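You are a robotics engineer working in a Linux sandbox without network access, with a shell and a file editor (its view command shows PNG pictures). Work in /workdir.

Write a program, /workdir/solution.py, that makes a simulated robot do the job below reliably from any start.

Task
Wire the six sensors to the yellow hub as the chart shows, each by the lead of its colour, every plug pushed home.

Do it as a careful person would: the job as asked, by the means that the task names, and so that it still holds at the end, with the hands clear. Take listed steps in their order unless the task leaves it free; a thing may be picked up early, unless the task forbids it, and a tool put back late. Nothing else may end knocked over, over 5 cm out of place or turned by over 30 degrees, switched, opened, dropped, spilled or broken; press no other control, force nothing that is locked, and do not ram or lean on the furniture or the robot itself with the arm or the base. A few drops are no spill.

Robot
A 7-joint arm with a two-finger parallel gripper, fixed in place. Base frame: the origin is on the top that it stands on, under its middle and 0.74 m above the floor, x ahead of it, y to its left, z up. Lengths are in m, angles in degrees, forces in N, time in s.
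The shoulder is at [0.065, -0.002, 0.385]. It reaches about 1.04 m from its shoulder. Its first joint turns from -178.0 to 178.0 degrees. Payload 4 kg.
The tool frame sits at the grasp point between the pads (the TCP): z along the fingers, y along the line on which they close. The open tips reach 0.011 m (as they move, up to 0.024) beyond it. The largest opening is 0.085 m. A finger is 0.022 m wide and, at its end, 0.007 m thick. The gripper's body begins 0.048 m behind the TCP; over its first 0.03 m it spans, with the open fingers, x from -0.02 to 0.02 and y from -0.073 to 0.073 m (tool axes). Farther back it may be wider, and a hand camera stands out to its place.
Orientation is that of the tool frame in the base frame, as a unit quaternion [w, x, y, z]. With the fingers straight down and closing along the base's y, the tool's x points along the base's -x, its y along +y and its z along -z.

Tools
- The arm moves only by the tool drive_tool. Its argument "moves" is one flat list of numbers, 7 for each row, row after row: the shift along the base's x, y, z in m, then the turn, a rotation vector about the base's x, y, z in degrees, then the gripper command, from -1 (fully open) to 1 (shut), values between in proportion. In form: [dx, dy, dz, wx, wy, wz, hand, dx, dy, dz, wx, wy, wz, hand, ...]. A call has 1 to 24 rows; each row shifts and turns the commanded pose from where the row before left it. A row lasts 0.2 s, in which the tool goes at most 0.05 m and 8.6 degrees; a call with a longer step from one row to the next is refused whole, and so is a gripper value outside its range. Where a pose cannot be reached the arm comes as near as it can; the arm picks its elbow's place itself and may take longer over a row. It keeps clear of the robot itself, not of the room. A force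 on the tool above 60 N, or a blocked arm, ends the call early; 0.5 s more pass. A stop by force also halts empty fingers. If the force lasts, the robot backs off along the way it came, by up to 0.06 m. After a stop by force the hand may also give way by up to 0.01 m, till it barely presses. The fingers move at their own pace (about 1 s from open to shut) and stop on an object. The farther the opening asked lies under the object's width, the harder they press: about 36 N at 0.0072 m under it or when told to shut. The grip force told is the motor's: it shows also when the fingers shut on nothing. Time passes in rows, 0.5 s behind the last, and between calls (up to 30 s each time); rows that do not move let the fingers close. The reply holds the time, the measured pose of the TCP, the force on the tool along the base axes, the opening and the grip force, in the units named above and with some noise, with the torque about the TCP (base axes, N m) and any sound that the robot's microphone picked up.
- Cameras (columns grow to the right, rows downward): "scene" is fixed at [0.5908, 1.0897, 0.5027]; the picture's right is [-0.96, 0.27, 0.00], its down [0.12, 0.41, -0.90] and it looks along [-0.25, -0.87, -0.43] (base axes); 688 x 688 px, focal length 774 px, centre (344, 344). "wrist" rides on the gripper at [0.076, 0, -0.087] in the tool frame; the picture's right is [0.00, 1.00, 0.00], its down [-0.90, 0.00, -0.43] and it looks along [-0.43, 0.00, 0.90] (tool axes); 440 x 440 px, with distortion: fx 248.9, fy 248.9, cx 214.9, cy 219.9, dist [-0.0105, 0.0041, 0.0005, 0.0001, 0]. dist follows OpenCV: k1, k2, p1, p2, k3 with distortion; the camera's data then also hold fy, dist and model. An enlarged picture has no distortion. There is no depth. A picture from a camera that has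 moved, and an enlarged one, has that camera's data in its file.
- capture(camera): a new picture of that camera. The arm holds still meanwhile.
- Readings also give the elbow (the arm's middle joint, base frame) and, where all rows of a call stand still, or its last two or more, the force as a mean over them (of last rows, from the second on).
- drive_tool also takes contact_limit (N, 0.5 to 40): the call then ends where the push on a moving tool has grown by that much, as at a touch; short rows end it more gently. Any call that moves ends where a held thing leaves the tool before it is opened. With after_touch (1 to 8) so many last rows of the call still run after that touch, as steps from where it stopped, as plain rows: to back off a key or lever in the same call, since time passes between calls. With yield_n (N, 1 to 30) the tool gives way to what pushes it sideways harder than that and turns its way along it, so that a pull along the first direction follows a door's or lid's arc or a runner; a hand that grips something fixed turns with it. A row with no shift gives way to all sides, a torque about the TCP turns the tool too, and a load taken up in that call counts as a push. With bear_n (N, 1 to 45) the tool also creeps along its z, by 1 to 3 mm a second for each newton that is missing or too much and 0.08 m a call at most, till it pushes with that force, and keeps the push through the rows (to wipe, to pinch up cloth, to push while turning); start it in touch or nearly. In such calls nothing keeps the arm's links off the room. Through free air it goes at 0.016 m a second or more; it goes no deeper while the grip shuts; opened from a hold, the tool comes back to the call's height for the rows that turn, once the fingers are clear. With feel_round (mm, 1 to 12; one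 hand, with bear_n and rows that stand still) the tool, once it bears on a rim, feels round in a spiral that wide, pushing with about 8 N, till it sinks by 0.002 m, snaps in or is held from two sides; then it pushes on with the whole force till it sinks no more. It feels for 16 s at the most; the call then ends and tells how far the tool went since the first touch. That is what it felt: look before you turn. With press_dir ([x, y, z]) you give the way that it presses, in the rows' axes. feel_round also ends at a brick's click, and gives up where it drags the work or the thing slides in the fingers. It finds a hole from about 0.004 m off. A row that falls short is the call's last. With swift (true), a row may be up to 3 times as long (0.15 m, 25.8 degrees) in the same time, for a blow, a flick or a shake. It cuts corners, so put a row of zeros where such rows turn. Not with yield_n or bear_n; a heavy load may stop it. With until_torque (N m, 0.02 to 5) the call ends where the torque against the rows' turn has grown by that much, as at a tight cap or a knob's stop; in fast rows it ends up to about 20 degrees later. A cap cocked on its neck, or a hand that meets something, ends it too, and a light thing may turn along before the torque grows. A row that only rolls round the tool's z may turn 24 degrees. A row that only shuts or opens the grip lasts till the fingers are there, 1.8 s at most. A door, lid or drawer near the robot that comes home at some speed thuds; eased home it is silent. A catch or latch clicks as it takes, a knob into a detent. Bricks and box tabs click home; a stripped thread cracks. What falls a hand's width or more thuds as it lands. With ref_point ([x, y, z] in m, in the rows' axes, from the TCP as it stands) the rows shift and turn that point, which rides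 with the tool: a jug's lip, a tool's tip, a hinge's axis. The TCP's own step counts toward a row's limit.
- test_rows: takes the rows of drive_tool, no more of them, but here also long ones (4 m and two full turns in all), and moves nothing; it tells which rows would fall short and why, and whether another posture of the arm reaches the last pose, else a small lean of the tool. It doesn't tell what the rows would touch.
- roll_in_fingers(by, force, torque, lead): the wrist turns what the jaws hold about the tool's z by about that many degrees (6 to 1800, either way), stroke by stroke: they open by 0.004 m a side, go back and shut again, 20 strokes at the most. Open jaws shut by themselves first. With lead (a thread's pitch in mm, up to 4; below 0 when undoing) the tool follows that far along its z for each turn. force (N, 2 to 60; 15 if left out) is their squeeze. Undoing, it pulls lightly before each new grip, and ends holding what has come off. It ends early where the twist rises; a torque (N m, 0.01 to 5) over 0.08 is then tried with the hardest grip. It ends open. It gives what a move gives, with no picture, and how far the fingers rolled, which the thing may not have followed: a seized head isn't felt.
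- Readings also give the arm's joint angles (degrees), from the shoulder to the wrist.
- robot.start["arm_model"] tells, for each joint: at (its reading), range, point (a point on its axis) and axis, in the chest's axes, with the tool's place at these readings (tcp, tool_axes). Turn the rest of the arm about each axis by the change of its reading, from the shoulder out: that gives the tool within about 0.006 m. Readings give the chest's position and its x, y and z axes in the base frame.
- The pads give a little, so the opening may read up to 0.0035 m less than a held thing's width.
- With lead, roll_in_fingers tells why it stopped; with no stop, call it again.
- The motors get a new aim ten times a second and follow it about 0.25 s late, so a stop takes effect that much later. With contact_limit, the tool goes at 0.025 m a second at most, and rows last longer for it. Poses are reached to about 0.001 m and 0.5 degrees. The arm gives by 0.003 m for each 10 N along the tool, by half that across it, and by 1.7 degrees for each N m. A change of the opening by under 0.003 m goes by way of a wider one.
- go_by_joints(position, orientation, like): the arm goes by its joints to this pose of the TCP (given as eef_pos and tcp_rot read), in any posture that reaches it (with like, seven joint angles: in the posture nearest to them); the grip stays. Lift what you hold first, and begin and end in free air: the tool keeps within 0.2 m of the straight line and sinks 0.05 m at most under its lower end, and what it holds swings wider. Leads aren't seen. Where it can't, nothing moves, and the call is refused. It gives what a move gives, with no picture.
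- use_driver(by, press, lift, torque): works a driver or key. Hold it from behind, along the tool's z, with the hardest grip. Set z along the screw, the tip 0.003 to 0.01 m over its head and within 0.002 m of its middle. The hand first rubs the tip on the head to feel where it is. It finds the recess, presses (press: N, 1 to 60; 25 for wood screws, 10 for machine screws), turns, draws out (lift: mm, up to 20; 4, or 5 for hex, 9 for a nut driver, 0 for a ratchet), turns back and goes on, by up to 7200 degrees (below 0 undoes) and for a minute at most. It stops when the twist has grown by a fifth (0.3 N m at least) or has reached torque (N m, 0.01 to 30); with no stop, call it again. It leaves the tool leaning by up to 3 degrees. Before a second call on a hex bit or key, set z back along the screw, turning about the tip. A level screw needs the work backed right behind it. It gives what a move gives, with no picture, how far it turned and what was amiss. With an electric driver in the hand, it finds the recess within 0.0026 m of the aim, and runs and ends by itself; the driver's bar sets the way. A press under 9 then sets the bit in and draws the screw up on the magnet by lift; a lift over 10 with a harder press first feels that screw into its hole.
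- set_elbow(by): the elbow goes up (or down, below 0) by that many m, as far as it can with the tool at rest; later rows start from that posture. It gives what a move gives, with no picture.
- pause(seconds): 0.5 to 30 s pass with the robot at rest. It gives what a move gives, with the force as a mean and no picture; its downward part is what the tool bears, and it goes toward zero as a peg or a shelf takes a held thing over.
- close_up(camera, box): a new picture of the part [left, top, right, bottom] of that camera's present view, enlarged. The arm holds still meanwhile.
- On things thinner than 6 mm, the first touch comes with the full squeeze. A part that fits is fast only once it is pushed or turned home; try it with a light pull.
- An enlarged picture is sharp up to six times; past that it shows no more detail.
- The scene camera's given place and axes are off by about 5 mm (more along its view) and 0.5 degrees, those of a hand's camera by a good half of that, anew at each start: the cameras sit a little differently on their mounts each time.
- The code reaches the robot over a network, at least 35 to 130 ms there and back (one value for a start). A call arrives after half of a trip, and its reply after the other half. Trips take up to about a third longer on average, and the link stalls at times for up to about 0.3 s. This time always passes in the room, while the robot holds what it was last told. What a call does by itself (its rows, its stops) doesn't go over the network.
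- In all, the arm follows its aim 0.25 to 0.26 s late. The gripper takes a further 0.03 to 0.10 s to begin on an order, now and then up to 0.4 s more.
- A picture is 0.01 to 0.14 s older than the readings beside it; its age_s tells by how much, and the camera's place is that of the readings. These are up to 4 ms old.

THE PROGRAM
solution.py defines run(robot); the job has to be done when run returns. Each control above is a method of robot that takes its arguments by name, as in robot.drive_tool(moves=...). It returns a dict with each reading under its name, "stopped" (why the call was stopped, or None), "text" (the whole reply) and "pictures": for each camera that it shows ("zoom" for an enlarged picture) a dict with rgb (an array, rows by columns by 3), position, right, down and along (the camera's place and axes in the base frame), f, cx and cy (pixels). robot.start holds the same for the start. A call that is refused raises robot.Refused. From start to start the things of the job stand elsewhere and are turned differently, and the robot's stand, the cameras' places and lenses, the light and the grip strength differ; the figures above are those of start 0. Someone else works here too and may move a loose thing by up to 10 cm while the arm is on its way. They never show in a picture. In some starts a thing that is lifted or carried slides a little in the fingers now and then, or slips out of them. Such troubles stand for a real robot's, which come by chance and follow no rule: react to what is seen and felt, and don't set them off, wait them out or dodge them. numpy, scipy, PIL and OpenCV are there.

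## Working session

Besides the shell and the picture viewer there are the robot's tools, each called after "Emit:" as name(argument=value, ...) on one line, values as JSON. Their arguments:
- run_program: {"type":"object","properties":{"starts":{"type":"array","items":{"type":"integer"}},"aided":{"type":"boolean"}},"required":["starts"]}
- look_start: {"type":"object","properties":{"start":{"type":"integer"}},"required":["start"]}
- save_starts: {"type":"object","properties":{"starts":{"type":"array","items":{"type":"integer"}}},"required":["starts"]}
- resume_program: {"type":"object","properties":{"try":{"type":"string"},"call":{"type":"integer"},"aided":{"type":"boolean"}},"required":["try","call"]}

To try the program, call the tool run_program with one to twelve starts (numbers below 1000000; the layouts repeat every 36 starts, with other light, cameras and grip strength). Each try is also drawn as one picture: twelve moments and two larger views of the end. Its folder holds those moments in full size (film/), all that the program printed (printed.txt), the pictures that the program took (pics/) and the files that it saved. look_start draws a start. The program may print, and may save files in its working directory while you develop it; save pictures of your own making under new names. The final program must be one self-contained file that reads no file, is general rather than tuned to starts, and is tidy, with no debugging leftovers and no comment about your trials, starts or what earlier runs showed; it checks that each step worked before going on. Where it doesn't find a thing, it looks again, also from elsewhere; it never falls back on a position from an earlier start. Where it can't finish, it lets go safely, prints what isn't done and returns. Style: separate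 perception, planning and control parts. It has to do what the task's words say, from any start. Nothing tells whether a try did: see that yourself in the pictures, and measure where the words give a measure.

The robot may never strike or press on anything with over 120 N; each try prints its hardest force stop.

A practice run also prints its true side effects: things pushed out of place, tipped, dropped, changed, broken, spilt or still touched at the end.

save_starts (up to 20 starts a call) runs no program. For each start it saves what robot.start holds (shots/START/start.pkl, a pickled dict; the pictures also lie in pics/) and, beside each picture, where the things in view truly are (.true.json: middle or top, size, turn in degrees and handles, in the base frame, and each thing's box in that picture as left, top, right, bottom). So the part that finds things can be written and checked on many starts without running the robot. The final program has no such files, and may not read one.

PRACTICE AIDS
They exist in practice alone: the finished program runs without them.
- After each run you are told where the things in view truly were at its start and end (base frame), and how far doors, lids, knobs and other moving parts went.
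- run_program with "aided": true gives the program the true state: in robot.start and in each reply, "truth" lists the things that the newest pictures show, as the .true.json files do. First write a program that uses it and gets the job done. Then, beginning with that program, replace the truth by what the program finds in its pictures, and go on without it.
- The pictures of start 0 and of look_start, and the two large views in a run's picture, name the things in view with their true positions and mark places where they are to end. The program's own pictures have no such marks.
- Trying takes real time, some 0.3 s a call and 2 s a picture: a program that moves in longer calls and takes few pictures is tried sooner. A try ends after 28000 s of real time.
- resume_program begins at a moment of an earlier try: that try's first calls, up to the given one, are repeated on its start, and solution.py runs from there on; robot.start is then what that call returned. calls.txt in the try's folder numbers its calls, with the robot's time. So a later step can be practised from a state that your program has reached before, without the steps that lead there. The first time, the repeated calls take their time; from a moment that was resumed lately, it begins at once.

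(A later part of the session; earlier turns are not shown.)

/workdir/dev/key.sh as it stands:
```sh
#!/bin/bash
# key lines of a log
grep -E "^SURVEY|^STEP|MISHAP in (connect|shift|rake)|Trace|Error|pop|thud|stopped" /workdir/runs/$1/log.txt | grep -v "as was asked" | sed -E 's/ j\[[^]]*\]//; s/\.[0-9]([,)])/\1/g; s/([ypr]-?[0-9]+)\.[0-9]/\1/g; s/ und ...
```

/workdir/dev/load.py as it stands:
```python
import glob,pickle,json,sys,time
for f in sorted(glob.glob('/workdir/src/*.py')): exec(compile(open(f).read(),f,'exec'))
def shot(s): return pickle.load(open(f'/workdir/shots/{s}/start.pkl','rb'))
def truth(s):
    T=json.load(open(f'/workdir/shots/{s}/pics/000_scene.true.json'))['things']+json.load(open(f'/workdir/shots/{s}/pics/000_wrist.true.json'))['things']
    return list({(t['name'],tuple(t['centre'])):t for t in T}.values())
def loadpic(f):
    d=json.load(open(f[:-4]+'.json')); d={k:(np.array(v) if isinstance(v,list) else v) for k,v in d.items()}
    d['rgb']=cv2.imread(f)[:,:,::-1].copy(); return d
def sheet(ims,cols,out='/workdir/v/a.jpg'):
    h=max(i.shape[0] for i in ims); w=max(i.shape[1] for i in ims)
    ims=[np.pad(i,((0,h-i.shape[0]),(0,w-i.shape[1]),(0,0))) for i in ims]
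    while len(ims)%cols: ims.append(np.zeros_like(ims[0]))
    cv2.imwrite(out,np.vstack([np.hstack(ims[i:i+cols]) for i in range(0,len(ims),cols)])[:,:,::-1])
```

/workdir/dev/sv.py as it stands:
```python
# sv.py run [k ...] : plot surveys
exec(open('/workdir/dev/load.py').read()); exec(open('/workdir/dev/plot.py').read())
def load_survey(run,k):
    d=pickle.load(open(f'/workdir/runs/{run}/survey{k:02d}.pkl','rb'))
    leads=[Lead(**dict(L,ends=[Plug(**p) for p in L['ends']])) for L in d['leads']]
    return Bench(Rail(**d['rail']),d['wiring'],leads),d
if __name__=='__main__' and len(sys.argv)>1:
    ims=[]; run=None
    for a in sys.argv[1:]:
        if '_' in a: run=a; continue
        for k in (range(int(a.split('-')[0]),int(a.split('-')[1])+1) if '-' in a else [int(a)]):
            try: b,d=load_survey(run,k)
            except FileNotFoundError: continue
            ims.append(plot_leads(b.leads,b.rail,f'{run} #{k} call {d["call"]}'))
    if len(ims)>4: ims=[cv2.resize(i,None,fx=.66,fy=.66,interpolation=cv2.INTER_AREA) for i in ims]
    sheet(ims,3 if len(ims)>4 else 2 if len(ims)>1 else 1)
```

Emit:
run_program(starts=[2,3,5,6,8,9,10,11,13,14,15,16])

```text
start 2: the program ran to its end; ended at 1227 s after 774 calls; force stops 0; side effects: none; picture: runs/012_start2/film.png
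truly, at the start (base frame, m): yellow lead middle [0.471, 0.27, 0.003]; yellow plug middle [0.674, 0.301, 0.008], turned 95.0 degrees; yellow plug middle [0.269, 0.242, 0.008], turned 95.0 degrees; green lead middle [0.589, 0.415, 0.003]; green plug middle [0.794, 0.421, 0.008], turned 88.0 degrees; green plug middle [0.385, 0.411, 0.008], turned 87.0 degrees; purple lead middle [0.565, 0.23, 0.003]; purple plug middle [0.769, 0.221, 0.008], turned 83.0 degrees; purple plug middle [0.361, 0.242, 0.008], turned 84.0 degrees; orange lead middle [0.328, 0.339, 0.003]; orange plug middle [0.533, 0.352, 0.008], turned 89.0 degrees; orange plug middle [0.124, 0.33, 0.008], turned 90.0 degrees; blue lead middle [0.358, 0.219, 0.003]; blue plug middle [0.563, 0.214, 0.008], turned 84.0 degrees; blue plug middle [0.154, 0.227, 0.008], turned 84.0 degrees; red lead middle [0.282, 0.204, 0.003]
truly, at the end (base frame, m): yellow lead middle [0.619, 0.241, 0.03]; yellow plug middle [0.745, 0.156, 0.045], turned -149.0 degrees; yellow plug middle [0.489, 0.156, 0.045], turned -142.0 degrees; green lead middle [0.624, 0.262, 0.026]; green plug middle [0.69, 0.156, 0.045], turned -74.0 degrees; green plug middle [0.565, 0.156, 0.045], turned 90.0 degrees; purple lead middle [0.517, 0.249, 0.024]; purple plug middle [0.635, 0.156, 0.045], turned -13.0 degrees; purple plug middle [0.413, 0.156, 0.045], turned 178.0 degrees; orange lead middle [0.415, 0.251, 0.028]; orange plug middle [0.527, 0.156, 0.045], turned 41.0 degrees; orange plug middle [0.305, 0.156, 0.045], turned 172.0 degrees; blue lead middle [0.342, 0.244, 0.023]; blue plug middle [0.375, 0.156, 0.045], turned 149.0 degrees; blue plug middle [0.25, 0.156, 0.045], turned 1.0 degrees; red lead middle [0.323, 0.24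, 0.023]
All twelve plugs are home.
surveys 20 calls 774 real 1330

start 3: the program ran to its end; ended at 1500 s after 999 calls; force stops 0; side effects: none; picture: runs/012_start3/film.png
truly, at the start (base frame, m): yellow lead middle [0.506, 0.247, 0.003]; yellow plug middle [0.71, 0.256, 0.008], turned 88.0 degrees; yellow plug middle [0.301, 0.242, 0.008], turned 88.0 degrees; green lead middle [0.488, 0.392, 0.003]; green plug middle [0.691, 0.414, 0.008], turned 93.0 degrees; green plug middle [0.284, 0.372, 0.008], turned 92.0 degrees; purple lead middle [0.552, 0.3, 0.003]; purple plug middle [0.757, 0.3, 0.008], turned 86.0 degrees; purple plug middle [0.348, 0.304, 0.008], turned 86.0 degrees; orange lead middle [0.334, 0.427, 0.003]; orange plug middle [0.539, 0.42, 0.008], turned 84.0 degrees; orange plug middle [0.13, 0.436, 0.008], turned 84.0 degrees; blue lead middle [0.333, 0.26, 0.003]; blue plug middle [0.538, 0.258, 0.008], turned 85.0 degrees; blue plug middle [0.129, 0.264, 0.008], turned 85.0 degrees; red lead middle [0.458, 0.324, 0.003]
truly, at the end (base frame, m): yellow lead middle [0.581, 0.265, 0.036]; yellow plug middle [0.743, 0.207, 0.045], turned -3.0 degrees; yellow plug middle [0.489, 0.206, 0.044], turned 131.0 degrees; green lead middle [0.629, 0.312, 0.026]; green plug middle [0.69, 0.206, 0.045], turned -74.0 degrees; green plug middle [0.565, 0.206, 0.045], turned 36.0 degrees; purple lead middle [0.517, 0.293, 0.019]; purple plug middle [0.635, 0.206, 0.045], turned -179.0 degrees; purple plug middle [0.413, 0.206, 0.045], turned 177.0 degrees; orange lead middle [0.416, 0.301, 0.031]; orange plug middle [0.527, 0.206, 0.045], turned -17.0 degrees; orange plug middle [0.305, 0.206, 0.045], turned -106.0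 degrees; blue lead middle [0.368, 0.272, 0.028]; blue plug middle [0.376, 0.206, 0.046], turned 166.0 degrees; blue plug middle [0.25, 0.206, 0.045], turned 173.0 degrees; red lead middle [0.312, 0.288, 0.035]
purple lead: something is under the fingers; looking again
blue lead: the lead is caught; looking again
All twelve plugs are home.
surveys 26 calls 999 real 1567

start 5: the program ran to its end; ended at 1294 s after 842 calls; force stops 0; side effects: none; picture: runs/012_start5/film.png
truly, at the start (base frame, m): yellow lead middle [0.628, 0.314, 0.008]; yellow plug middle [0.825, 0.361, 0.008], turned 89.0 degrees; yellow plug middle [0.435, 0.251, 0.009], turned -166.0 degrees; green lead middle [0.491, 0.369, 0.005]; green plug middle [0.688, 0.318, 0.008], turned 168.0 degrees; green plug middle [0.294, 0.425, 0.008], turned 79.0 degrees; purple lead middle [0.63, 0.298, 0.003]; purple plug middle [0.83, 0.259, 0.008], turned 78.0 degrees; purple plug middle [0.43, 0.34, 0.008], turned 77.0 degrees; orange lead middle [0.421, 0.505, 0.003]; orange plug middle [0.625, 0.522, 0.008], turned 90.0 degrees; orange plug middle [0.217, 0.492, 0.008], turned 91.0 degrees; blue lead middle [0.35, 0.298, 0.003]; blue plug middle [0.554, 0.282, 0.008], turned -72.0 degrees; blue plug middle [0.146, 0.316, 0.008], turned 87.0 degrees; red lead middle [0.454, 0.385, 0.003]
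truly, at the end (base frame, m): yellow lead middle [0.615, 0.341, 0.027]; yellow plug middle [0.745, 0.256, 0.045], turned 168.0 degrees; yellow plug middle [0.489, 0.256, 0.045], turned 14.0 degrees; green lead middle [0.629, 0.362, 0.023]; green plug middle [0.69, 0.256, 0.045], turned -176.0 degrees; green plug middle [0.565, 0.256, 0.045], turned -179.0 degrees; purple lead middle [0.523, 0.348, 0.021]; purple plug middle [0.635, 0.256, 0.045], turned 180.0 degrees; purple plug middle [0.413, 0.256, 0.045], turned 64.0 degrees; orange lead middle [0.416, 0.351, 0.028]; orange plug middle [0.527, 0.256, 0.045], turned -125.0 degrees; orange plug middle [0.305, 0.256, 0.045], turned -3.0 degrees; blue lead middle [0.312, 0.361, 0.022]; blue plug middle [0.375, 0.256, 0.045], turned -175.0 degrees; blue plug middle [0.25, 0.256, 0.045], turned 30.0 degrees; red lead middle [0.324, 0.345, 0.033]
All twelve plugs are home.
surveys 21 calls 842 real 1395

start 6: the program ran to its end; ended at 1055 s after 673 calls; force stops 0; side effects: none; picture: runs/012_start6/film.png
truly, at the start (base frame, m): yellow lead middle [0.623, 0.258, 0.005]; yellow plug middle [0.824, 0.26, 0.008], turned 103.0 degrees; yellow plug middle [0.432, 0.319, 0.008], turned -120.0 degrees; green lead middle [0.646, 0.363, 0.003]; green plug middle [0.844, 0.309, 0.008], turned 72.0 degrees; green plug middle [0.45, 0.419, 0.008], turned 72.0 degrees; purple lead middle [0.504, 0.267, 0.003]; purple plug middle [0.699, 0.208, 0.008], turned 84.0 degrees; purple plug middle [0.31, 0.329, 0.008], turned 83.0 degrees; orange lead middle [0.45, 0.385, 0.003]; orange plug middle [0.651, 0.348, 0.008], turned 81.0 degrees; orange plug middle [0.249, 0.424, 0.008], turned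 74.0 degrees; blue lead middle [0.358, 0.188, 0.003]; blue plug middle [0.561, 0.167, 0.008], turned 80.0 degrees; blue plug middle [0.155, 0.211, 0.008], turned 80.0 degrees; red lead middle [0.499, 0.26, 0.006]
truly, at the end (base frame, m): yellow lead middle [0.611, 0.241, 0.029]; yellow plug middle [0.745, 0.156, 0.045], turned 1.0 degrees; yellow plug middle [0.489, 0.156, 0.045], turned 0.0 degrees; green lead middle [0.618, 0.262, 0.029]; green plug middle [0.69, 0.156, 0.045], turned 98.0 degrees; green plug middle [0.565, 0.156, 0.045], turned 89.0 degrees; purple lead middle [0.543, 0.242, 0.036]; purple plug middle [0.635, 0.157, 0.045], turned 32.0 degrees; purple plug middle [0.413, 0.156, 0.045], turned -180.0 degrees; orange lead middle [0.415, 0.252, 0.031]; orange plug middle [0.527, 0.156, 0.046], turned 174.0 degrees; orange plug middle [0.305, 0.156, 0.045], turned -101.0 degrees; blue lead middle [0.314, 0.26, 0.022]; blue plug middle [0.375, 0.156, 0.045], turned 0.0 degrees; blue plug middle [0.25, 0.156, 0.045], turned 2.0 degrees; red lead middle [0.324, 0.24, 0.03]
All twelve plugs are home.
surveys 17 calls 673 real 1218

start 8: the program ran to its end; ended at 1469 s after 937 calls; force stops 0; side effects: none; picture: runs/012_start8/film.png
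truly, at the start (base frame, m): yellow lead middle [0.623, 0.42, 0.003]; yellow plug middle [0.827, 0.409, 0.008], turned 83.0 degrees; yellow plug middle [0.419, 0.433, 0.008], turned 83.0 degrees; green lead middle [0.62, 0.498, 0.003]; green plug middle [0.824, 0.478, 0.008], turned 81.0 degrees; green plug middle [0.417, 0.521, 0.008], turned 80.0 degrees; purple lead middle [0.662, 0.269, 0.006]; purple plug middle [0.864, 0.253, 0.008], turned -92.0 degrees; purple plug middle [0.471, 0.334, 0.008], turned 64.0 degrees; orange lead middle [0.375, 0.482, 0.003]; orange plug middle [0.579, 0.468, 0.008], turned 82.0 degrees; orange plug middle [0.171, 0.499, 0.008], turned 82.0 degrees; blue lead middle [0.476, 0.269, 0.003]; blue plug middle [0.68, 0.272, 0.008], turned 84.0 degrees; blue plug middle [0.271, 0.271, 0.008], turned 92.0 degrees; red lead middle [0.41, 0.327, 0.003]
truly, at the end (base frame, m): yellow lead middle [0.617, 0.343, 0.028]; yellow plug middle [0.745, 0.256, 0.045], turned -5.0 degrees; yellow plug middle [0.489, 0.256, 0.045], turned 4.0 degrees; green lead middle [0.622, 0.362, 0.025]; green plug middle [0.69, 0.256, 0.045], turned 1.0 degrees; green plug middle [0.565, 0.256, 0.045], turned 176.0 degrees; purple lead middle [0.525, 0.351, 0.024]; purple plug middle [0.635, 0.256, 0.045], turned -180.0 degrees; purple plug middle [0.413, 0.256, 0.045], turned -180.0 degrees; orange lead middle [0.416, 0.351, 0.03]; orange plug middle [0.527, 0.256, 0.045], turned -20.0 degrees; orange plug middle [0.305, 0.256, 0.045], turned -35.0 degrees; blue lead middle [0.305, 0.357, 0.03]; blue plug middle [0.375, 0.256, 0.045], turned -180.0 degrees; blue plug middle [0.25, 0.256, 0.045], turned -178.0 degrees; red lead middle [0.323, 0.341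, 0.024]
purple lead: there is no room to grip the plug; looking again
All twelve plugs are home.
surveys 24 calls 937 real 1528

start 9: the program ran to its end; ended at 1173 s after 745 calls; force stops 0; side effects: none; picture: runs/012_start9/film.png
truly, at the start (base frame, m): yellow lead middle [0.683, 0.192, 0.003]; yellow plug middle [0.885, 0.221, 0.008], turned 94.0 degrees; yellow plug middle [0.48, 0.166, 0.008], turned 94.0 degrees; green lead middle [0.601, 0.34, 0.003]; green plug middle [0.801, 0.306, 0.008], turned 85.0 degrees; green plug middle [0.403, 0.389, 0.008], turned 72.0 degrees; purple lead middle [0.539, 0.24, 0.003]; purple plug middle [0.744, 0.23, 0.008], turned 83.0 degrees; purple plug middle [0.335, 0.252, 0.008], turned 83.0 degrees; orange lead middle [0.399, 0.351, 0.004]; orange plug middle [0.603, 0.367, 0.008], turned -173.0 degrees; orange plug middle [0.195, 0.353, 0.008], turned 28.0 degrees; blue lead middle [0.385, 0.193, 0.003]; blue plug middle [0.588, 0.216, 0.008], turned 92.0 degrees; blue plug middle [0.182, 0.172, 0.008], turned 92.0 degrees; red lead middle [0.494, 0.344, 0.004]
truly, at the end (base frame, m): yellow lead middle [0.666, 0.241, 0.023]; yellow plug middle [0.795, 0.156, 0.045], turned -5.0 degrees; yellow plug middle [0.539, 0.156, 0.045], turned 131.0 degrees; green lead middle [0.678, 0.261, 0.023]; green plug middle [0.74, 0.156, 0.045], turned 1.0 degrees; green plug middle [0.615, 0.156, 0.045], turned 148.0 degrees; purple lead middle [0.556, 0.244, 0.024]; purple plug middle [0.685, 0.156, 0.045], turned -180.0 degrees; purple plug middle [0.463, 0.156, 0.045], turned -93.0 degrees; orange lead middle [0.465, 0.251, 0.028]; orange plug middle [0.577, 0.156, 0.045], turned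 109.0 degrees; orange plug middle [0.355, 0.156, 0.045], turned 17.0 degrees; blue lead middle [0.388, 0.252, 0.024]; blue plug middle [0.425, 0.156, 0.045], turned -132.0 degrees; blue plug middle [0.3, 0.156, 0.045], turned 3.0 degrees; red lead middle [0.372, 0.244, 0.033]
All twelve plugs are home.
surveys 19 calls 745 real 1313

start 10: the program ran to its end; ended at 1139 s after 736 calls; force stops 0; side effects: none; picture: runs/012_start10/film.png
truly, at the start (base frame, m): yellow lead middle [0.568, 0.296, 0.003]; yellow plug middle [0.772, 0.286, 0.008], turned 83.0 degrees; yellow plug middle [0.364, 0.31, 0.008], turned 84.0 degrees; green lead middle [0.534, 0.43, 0.003]; green plug middle [0.739, 0.427, 0.008], turned 85.0 degrees; green plug middle [0.33, 0.436, 0.008], turned 85.0 degrees; purple lead middle [0.67, 0.176, 0.003]; purple plug middle [0.874, 0.186, 0.008], turned 89.0 degrees; purple plug middle [0.465, 0.167, 0.008], turned 89.0 degrees; orange lead middle [0.435, 0.333, 0.003]; orange plug middle [0.639, 0.348, 0.008], turned 90.0 degrees; orange plug middle [0.231, 0.32, 0.008], turned 90.0 degrees; blue lead middle [0.483, 0.223, 0.003]; blue plug middle [0.687, 0.212, 0.008], turned 82.0 degrees; blue plug middle [0.279, 0.237, 0.008], turned 82.0 degrees; red lead middle [0.376, 0.273, 0.004]
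truly, at the end (base frame, m): yellow lead middle [0.67, 0.232, 0.033]; yellow plug middle [0.795, 0.156, 0.045], turned -1.0 degrees; yellow plug middle [0.539, 0.156, 0.044], turned 71.0 degrees; green lead middle [0.678, 0.262, 0.028]; green plug middle [0.74, 0.156, 0.045], turned 0.0 degrees; green plug middle [0.615, 0.156, 0.045], turned 120.0 degrees; purple lead middle [0.571, 0.249, 0.021]; purple plug middle [0.685, 0.156, 0.045], turned 180.0 degrees; purple plug middle [0.463, 0.156, 0.045], turned 171.0 degrees; orange lead middle [0.466, 0.251, 0.027]; orange plug middle [0.577, 0.156, 0.045], turned 108.0 degrees; orange plug middle [0.355, 0.156, 0.045], turned 104.0 degrees; blue lead middle [0.362, 0.26, 0.021]; blue plug middle [0.425, 0.156, 0.045], turned -17.0 degrees; blue plug middle [0.3, 0.156, 0.045], turned 135.0 degrees; red lead middle [0.374, 0.244, 0.031]
All twelve plugs are home.
surveys 19 calls 736 real 1276

start 11: the program ran to its end; ended at 1162 s after 728 calls; force stops 0; side effects: none; picture: runs/012_start11/film.png
truly, at the start (base frame, m): yellow lead middle [0.466, 0.431, 0.003]; yellow plug middle [0.669, 0.452, 0.008], turned 89.0 degrees; yellow plug middle [0.262, 0.414, 0.008], turned 91.0 degrees; green lead middle [0.534, 0.503, 0.003]; green plug middle [0.738, 0.499, 0.008], turned 85.0 degrees; green plug middle [0.33, 0.51, 0.008], turned 84.0 degrees; purple lead middle [0.585, 0.308, 0.006]; purple plug middle [0.782, 0.276, 0.008], turned 76.0 degrees; purple plug middle [0.41, 0.405, 0.008], turned 140.0 degrees; orange lead middle [0.318, 0.465, 0.003]; orange plug middle [0.522, 0.447, 0.008], turned -94.0 degrees; orange plug middle [0.115, 0.486, 0.008], turned 80.0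 degrees; blue lead middle [0.42, 0.281, 0.003]; blue plug middle [0.624, 0.291, 0.008], turned 45.0 degrees; blue plug middle [0.216, 0.277, 0.008], turned 90.0 degrees; red lead middle [0.344, 0.366, 0.003]
truly, at the end (base frame, m): yellow lead middle [0.617, 0.342, 0.028]; yellow plug middle [0.745, 0.256, 0.045], turned -2.0 degrees; yellow plug middle [0.489, 0.256, 0.045], turned 30.0 degrees; green lead middle [0.616, 0.36, 0.025]; green plug middle [0.69, 0.256, 0.045], turned 0.0 degrees; green plug middle [0.565, 0.256, 0.045], turned -100.0 degrees; purple lead middle [0.517, 0.345, 0.021]; purple plug middle [0.635, 0.256, 0.046], turned 75.0 degrees; purple plug middle [0.413, 0.256, 0.045], turned 8.0 degrees; orange lead middle [0.416, 0.351, 0.028]; orange plug middle [0.527, 0.256, 0.045], turned -34.0 degrees; orange plug middle [0.305, 0.256, 0.045], turned -55.0 degrees; blue lead middle [0.343, 0.344, 0.023]; blue plug middle [0.375, 0.256, 0.045], turned -27.0 degrees; blue plug middle [0.25, 0.256, 0.045], turned 1.0 degrees; red lead middle [0.332, 0.338, 0.023]
purple lead: there is no room to grip the plug; looking again
All twelve plugs are home.
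surveys 18 calls 728 real 1271

start 13: the program ran to its end; ended at 1042 s after 672 calls; force stops 0; side effects: none; picture: runs/012_start13/film.png
truly, at the start (base frame, m): yellow lead middle [0.691, 0.367, 0.004]; yellow plug middle [0.896, 0.36, 0.008], turned 79.0 degrees; yellow plug middle [0.487, 0.359, 0.008], turned -172.0 degrees; green lead middle [0.551, 0.363, 0.003]; green plug middle [0.753, 0.341, 0.008], turned 67.0 degrees; green plug middle [0.347, 0.361, 0.008], turned 89.0 degrees; purple lead middle [0.703, 0.252, 0.003]; purple plug middle [0.901, 0.204, 0.008], turned 72.0 degrees; purple plug middle [0.505, 0.304, 0.008], turned 72.0 degrees; orange lead middle [0.419, 0.39, 0.003]; orange plug middle [0.623, 0.4, 0.008], turned 94.0 degrees; orange plug middle [0.215, 0.38, 0.008], turned 95.0 degrees; blue lead middle [0.494, 0.222, 0.003]; blue plug middle [0.698, 0.224, 0.008], turned 86.0 degrees; blue plug middle [0.289, 0.223, 0.008], turned 86.0 degrees; red lead middle [0.463, 0.327, 0.003]
truly, at the end (base frame, m): yellow lead middle [0.667, 0.293, 0.032]; yellow plug middle [0.795, 0.206, 0.045], turned -1.0 degrees; yellow plug middle [0.539, 0.206, 0.045], turned -23.0 degrees; green lead middle [0.604, 0.315, 0.015]; green plug middle [0.74, 0.206, 0.045], turned 1.0 degrees; green plug middle [0.407, 0.349, 0.008], turned 83.0 degrees; purple lead middle [0.572, 0.301, 0.026]; purple plug middle [0.685, 0.206, 0.045], turned -180.0 degrees; purple plug middle [0.463, 0.206, 0.045], turned 179.0 degrees; orange lead middle [0.466, 0.301, 0.031]; orange plug middle [0.577, 0.206, 0.045], turned -147.0 degrees; orange plug middle [0.355, 0.206, 0.045], turned -147.0 degrees; blue lead middle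 [0.366, 0.312, 0.027]; blue plug middle [0.425, 0.206, 0.045], turned -47.0 degrees; blue plug middle [0.3, 0.206, 0.045], turned 1.0 degrees; red lead middle [0.359, 0.288, 0.04]
Stopped: no way was found to get hold of the remaining plugs.  Not done: green lead to hub port 1.
surveys 20 calls 672 real 1236

start 14: the program did not end by itself; ended at 356 s after 230 calls; force stops 0; side effects: none; picture: runs/012_start14/film.png
truly, at the start (base frame, m): yellow lead middle [0.478, 0.258, 0.005]; yellow plug middle [0.676, 0.216, 0.008], turned -98.0 degrees; yellow plug middle [0.285, 0.319, 0.008], turned 80.0 degrees; green lead middle [0.604, 0.406, 0.003]; green plug middle [0.809, 0.398, 0.008], turned 84.0 degrees; green plug middle [0.4, 0.417, 0.008], turned 83.0 degrees; purple lead middle [0.499, 0.243, 0.005]; purple plug middle [0.701, 0.269, 0.008], turned -86.0 degrees; purple plug middle [0.297, 0.252, 0.008], turned 79.0 degrees; orange lead middle [0.394, 0.341, 0.003]; orange plug middle [0.597, 0.364, 0.008], turned 89.0 degrees; orange plug middle [0.191, 0.321, 0.008], turned 88.0 degrees; blue lead middle [0.357, 0.218, 0.003]; blue plug middle [0.561, 0.204, 0.008], turned 81.0 degrees; blue plug middle [0.153, 0.235, 0.008], turned 81.0 degrees; red lead middle [0.379, 0.272, 0.003]
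truly, at the end (base frame, m): yellow lead middle [0.619, 0.266, 0.015]; yellow plug middle [0.745, 0.156, 0.045], turned -29.0 degrees; yellow plug middle [0.423, 0.295, 0.008], turned 78.0 degrees; green lead middle [0.604, 0.406, 0.003]; green plug middle [0.809, 0.398, 0.008], turned 84.0 degrees; green plug middle [0.4, 0.417, 0.008], turned 83.0 degrees; purple lead middle [0.511, 0.276, 0.005]; purple plug middle [0.714, 0.27, 0.008], turned -101.0 degrees; purple plug middle [0.311, 0.242, 0.008], turned 108.0 degrees; orange lead middle [0.394, 0.341, 0.003]; orange plug middle [0.597, 0.364, 0.008], turned 90.0 degrees; orange plug middle [0.191, 0.321, 0.008], turned 91.0 degrees; blue lead middle [0.329, 0.253, 0.022]; blue plug middle [0.375, 0.156, 0.045], turned 30.0 degrees; blue plug middle [0.25, 0.156, 0.045], turned 94.0 degrees; red lead middle [0.324, 0.243, 0.028]

start 15: the program ran to its end; ended at 1085 s after 684 calls; force stops 0; side effects: none; picture: runs/012_start15/film.png
truly, at the start (base frame, m): yellow lead middle [0.469, 0.322, 0.003]; yellow plug middle [0.669, 0.281, 0.008], turned 66.0 degrees; yellow plug middle [0.269, 0.366, 0.008], turned 66.0 degrees; green lead middle [0.556, 0.373, 0.003]; green plug middle [0.76, 0.385, 0.008], turned 90.0 degrees; green plug middle [0.352, 0.364, 0.008], turned 89.0 degrees; purple lead middle [0.503, 0.179, 0.003]; purple plug middle [0.705, 0.15, 0.008], turned 83.0 degrees; purple plug middle [0.301, 0.209, 0.008], turned 82.0 degrees; orange lead middle [0.287, 0.309, 0.006]; orange plug middle [0.46, 0.399, 0.008], turned -45.0 degrees; orange plug middle [0.086, 0.291, 0.008], turned 93.0 degrees; blue lead middle [0.371, 0.14, 0.003]; blue plug middle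 [0.571, 0.11, 0.008], turned 63.0 degrees; blue plug middle [0.167, 0.136, 0.008], turned 87.0 degrees; red lead middle [0.407, 0.244, 0.003]
truly, at the end (base frame, m): yellow lead middle [0.622, 0.191, 0.028]; yellow plug middle [0.745, 0.106, 0.045], turned 8.0 degrees; yellow plug middle [0.489, 0.106, 0.045], turned 22.0 degrees; green lead middle [0.628, 0.212, 0.025]; green plug middle [0.69, 0.106, 0.045], turned 60.0 degrees; green plug middle [0.565, 0.106, 0.045], turned -106.0 degrees; purple lead middle [0.516, 0.197, 0.022]; purple plug middle [0.635, 0.106, 0.045], turned -54.0 degrees; purple plug middle [0.413, 0.106, 0.045], turned -27.0 degrees; orange lead middle [0.414, 0.203, 0.032]; orange plug middle [0.527, 0.106, 0.045], turned -180.0 degrees; orange plug middle [0.305, 0.106, 0.045], turned 179.0 degrees; blue lead middle [0.346, 0.197, 0.026]; blue plug middle [0.375, 0.106, 0.045], turned -180.0 degrees; blue plug middle [0.25, 0.106, 0.045], turned 0.0 degrees; red lead middle [0.323, 0.193, 0.031]
orange lead: the fingers do not hold what they should; looking again
All twelve plugs are home.
surveys 18 calls 684 real 1231

start 16: the program ran to its end; ended at 967 s after 614 calls; force stops 0; side effects: none; picture: runs/012_start16/film.png
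truly, at the start (base frame, m): yellow lead middle [0.531, 0.408, 0.003]; yellow plug middle [0.735, 0.401, 0.008], turned 81.0 degrees; yellow plug middle [0.327, 0.406, 0.008], turned 89.0 degrees; green lead middle [0.515, 0.466, 0.005]; green plug middle [0.719, 0.472, 0.008], turned 82.0 degrees; green plug middle [0.316, 0.426, 0.008], turned 115.0 degrees; purple lead middle [0.646, 0.315, 0.003]; purple plug middle [0.847, 0.275, 0.008], turned 75.0 degrees; purple plug middle [0.446, 0.358, 0.008], turned 75.0 degrees; orange lead middle [0.421, 0.475, 0.003]; orange plug middle [0.624, 0.453, 0.008], turned 73.0 degrees; orange plug middle [0.218, 0.498, 0.008], turned 77.0 degrees; blue lead middle [0.552, 0.288, 0.003]; blue plug middle [0.755, 0.266, 0.008], turned 78.0 degrees; blue plug middle [0.349, 0.313, 0.008], turned 79.0 degrees; red lead middle [0.362, 0.337, 0.003]
truly, at the end (base frame, m): yellow lead middle [0.667, 0.341, 0.026]; yellow plug middle [0.795, 0.256, 0.045], turned 0.0 degrees; yellow plug middle [0.539, 0.256, 0.045], turned 155.0 degrees; green lead middle [0.606, 0.355, 0.024]; green plug middle [0.74, 0.256, 0.045], turned 2.0 degrees; green plug middle [0.414, 0.412, 0.008], turned -129.0 degrees; purple lead middle [0.571, 0.349, 0.021]; purple plug middle [0.685, 0.256, 0.045], turned -180.0 degrees; purple plug middle [0.463, 0.256, 0.045], turned -169.0 degrees; orange lead middle [0.465, 0.351, 0.027]; orange plug middle [0.576, 0.256, 0.045], turned -178.0 degrees; orange plug middle [0.355, 0.256, 0.046], turned -91.0 degrees; blue lead middle [0.362, 0.361, 0.022]; blue plug middle [0.425, 0.256, 0.045], turned -180.0 degrees; blue plug middle [0.3, 0.256, 0.045], turned 129.0 degrees; red lead middle [0.373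, 0.341, 0.025]
Stopped: no way was found to get hold of the remaining plugs.  Not done: green lead to hub port 1.
surveys 18 calls 614 real 1151
```

```bash
cd /workdir; for s in 13 16 14; do echo "== $s"; dev/key.sh 012_start$s | sed -E 's/ grip \(/ g(/; s/ rad[0-9.]+ o[0-9]+//' | cut -c1-140 | tail -5; done; tail -12 runs/012_start14/log.txt | cut -c1-200; cat runs/012_start14/printed.txt; tail -3 runs/012_start14/calls.txt; python dev/sv.py 012_start13 16-18 012_start16 14-16 012_start14 4-6 && echo ok
```

```text
== 13
S13 c480 u3 shift yellow plug(-19,148,8) g(52,170,24) y12 p0 r0 ->  (45,209,26) y-17 p0 r0 cost 9.0
S14 c514 u3 connect yellow plug(-27,232,7) g(-27,232,24) y-19 p0 r0 -> 3 (19,24,62) y90 p0 r0 cost 6.3
S15 c552 u2 shift yellow plug(322,172,7) g(148,161,24) y17 p0 r0 ->  (26,205,24) y17 p0 r0 cost 1.4
S16 c583 u2 connect yellow plug(203,214,7) g(200,215,26) y160 p21 r0 -> A (267,27,62) y90 p21 r-24 cost -0.7
S17 c620 u1 S18 c637 u1 S19 c653 u1 S20 c670 u1 
== 16
S11 c409 u4 connect orange plug(95,213,7) g(95,208,27) y173 p0 r-13 -> 2 (57,24,65) y90 p-0 r0 cost 8.9
S12 c451 u3 connect orange plug(-231,243,7) g(-231,243,24) y-16 p0 r0 -> D (-165,24,62) y90 p0 r0 cost -2.0
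S13 c486 u2 connect green plug(181,224,7) g(180,223,26) y22 p-15 r0 -> B (216,26,63) y-90 p-15 r12 cost 7.4
S14 c528 u1 shift green plug(-108,174,7) g(117,120,47) y-13 p8 r0 ->  (124,80,28) y-13 p8 r0 cost 4.6
S15 c561 u1 S16 c578 u1 S17 c594 u1 S18 c612 u1 
== 14
S1 c38 u12 connect blue plug(-308,94,7) g(-306,94,26) y-4 p15 r0 -> E (-220,26,64) y90 p15 r0 cost 7.8
S2 c78 u11 connect red plug(-285,135,7) g(-285,135,24) y-5 p0 r0 -> F (-270,24,61) y90 p0 r16 cost 10.9
S3 c115 u10 connect red plug(45,138,7) g(45,138,24) y-179 p0 r0 -> 4 (-19,24,62) y90 p0 r0 cost -1.0
S4 c155 u9 connect blue plug(85,66,7) g(84,66,25) y163 p8 r0 -> 6 (-95,25,63) y90 p8 r0 cost -1.5
S5 c189 u8 connect yellow plug(195,70,7) g(195,70,24) y171 p0 r0 -> A (275,24,62) y90 p0 r0 cost 7.9
  #219 t350 drive n7  (111.9,36.7,349.3) y90.2 p-20.1 r2.7 F[-1.  -0.6  0.3] w85.4 j[12, 34, 9, 72, -26, 76, 92]  
  #220 close_up
  #221 close_up
  #222 close_up
  #223 t353 drive n5  (114.6,179.2,354.4) y90.1 p2.7 r2.8 F[-0.2 -0.6  0.1] w85.4 j[36, 49, 15, 39, -10, 95, 63]  
  #224 close_up
  #225 close_up
  #226 close_up
  #227 t356 drive n7  (-146.4,197.7,377.8) y90.3 p4.4 r-4.0 F[ 0.3 -0.5 -1. ] w85.4 j[68, 18, 17, 89, 0, 73, 38]  
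  #228 close_up
  #229 close_up
  #230 close_up
228 355.6 s close_up
229 355.8 s close_up
230 356.0 s close_up
ok
```

```bash
cd /workdir; ls; wc -l src/*.py; ls runs | tail -30
```

```text
build.sh
dev
pics
runs
shots
solution.py
src
start0
v
  151 src/a_head.py
  186 src/b_view.py
   71 src/c_chart.py
  422 src/d_leads.py
  103 src/e_plan.py
  431 src/f_moves.py
   93 src/g_arm.py
  318 src/h_job.py
 1775 total
008_start18
008_start29
008_start34
009_start0
009_start18
009_start3
010_start0
010_start18
010_start29
010_start3
010_start34
010_start7
011_start0
011_start1
011_start12
011_start18
011_start3
011_start34
012_start10
012_start11
012_start13
012_start14
012_start15
012_start16
012_start2
012_start3
012_start5
012_start6
012_start8
012_start9
```

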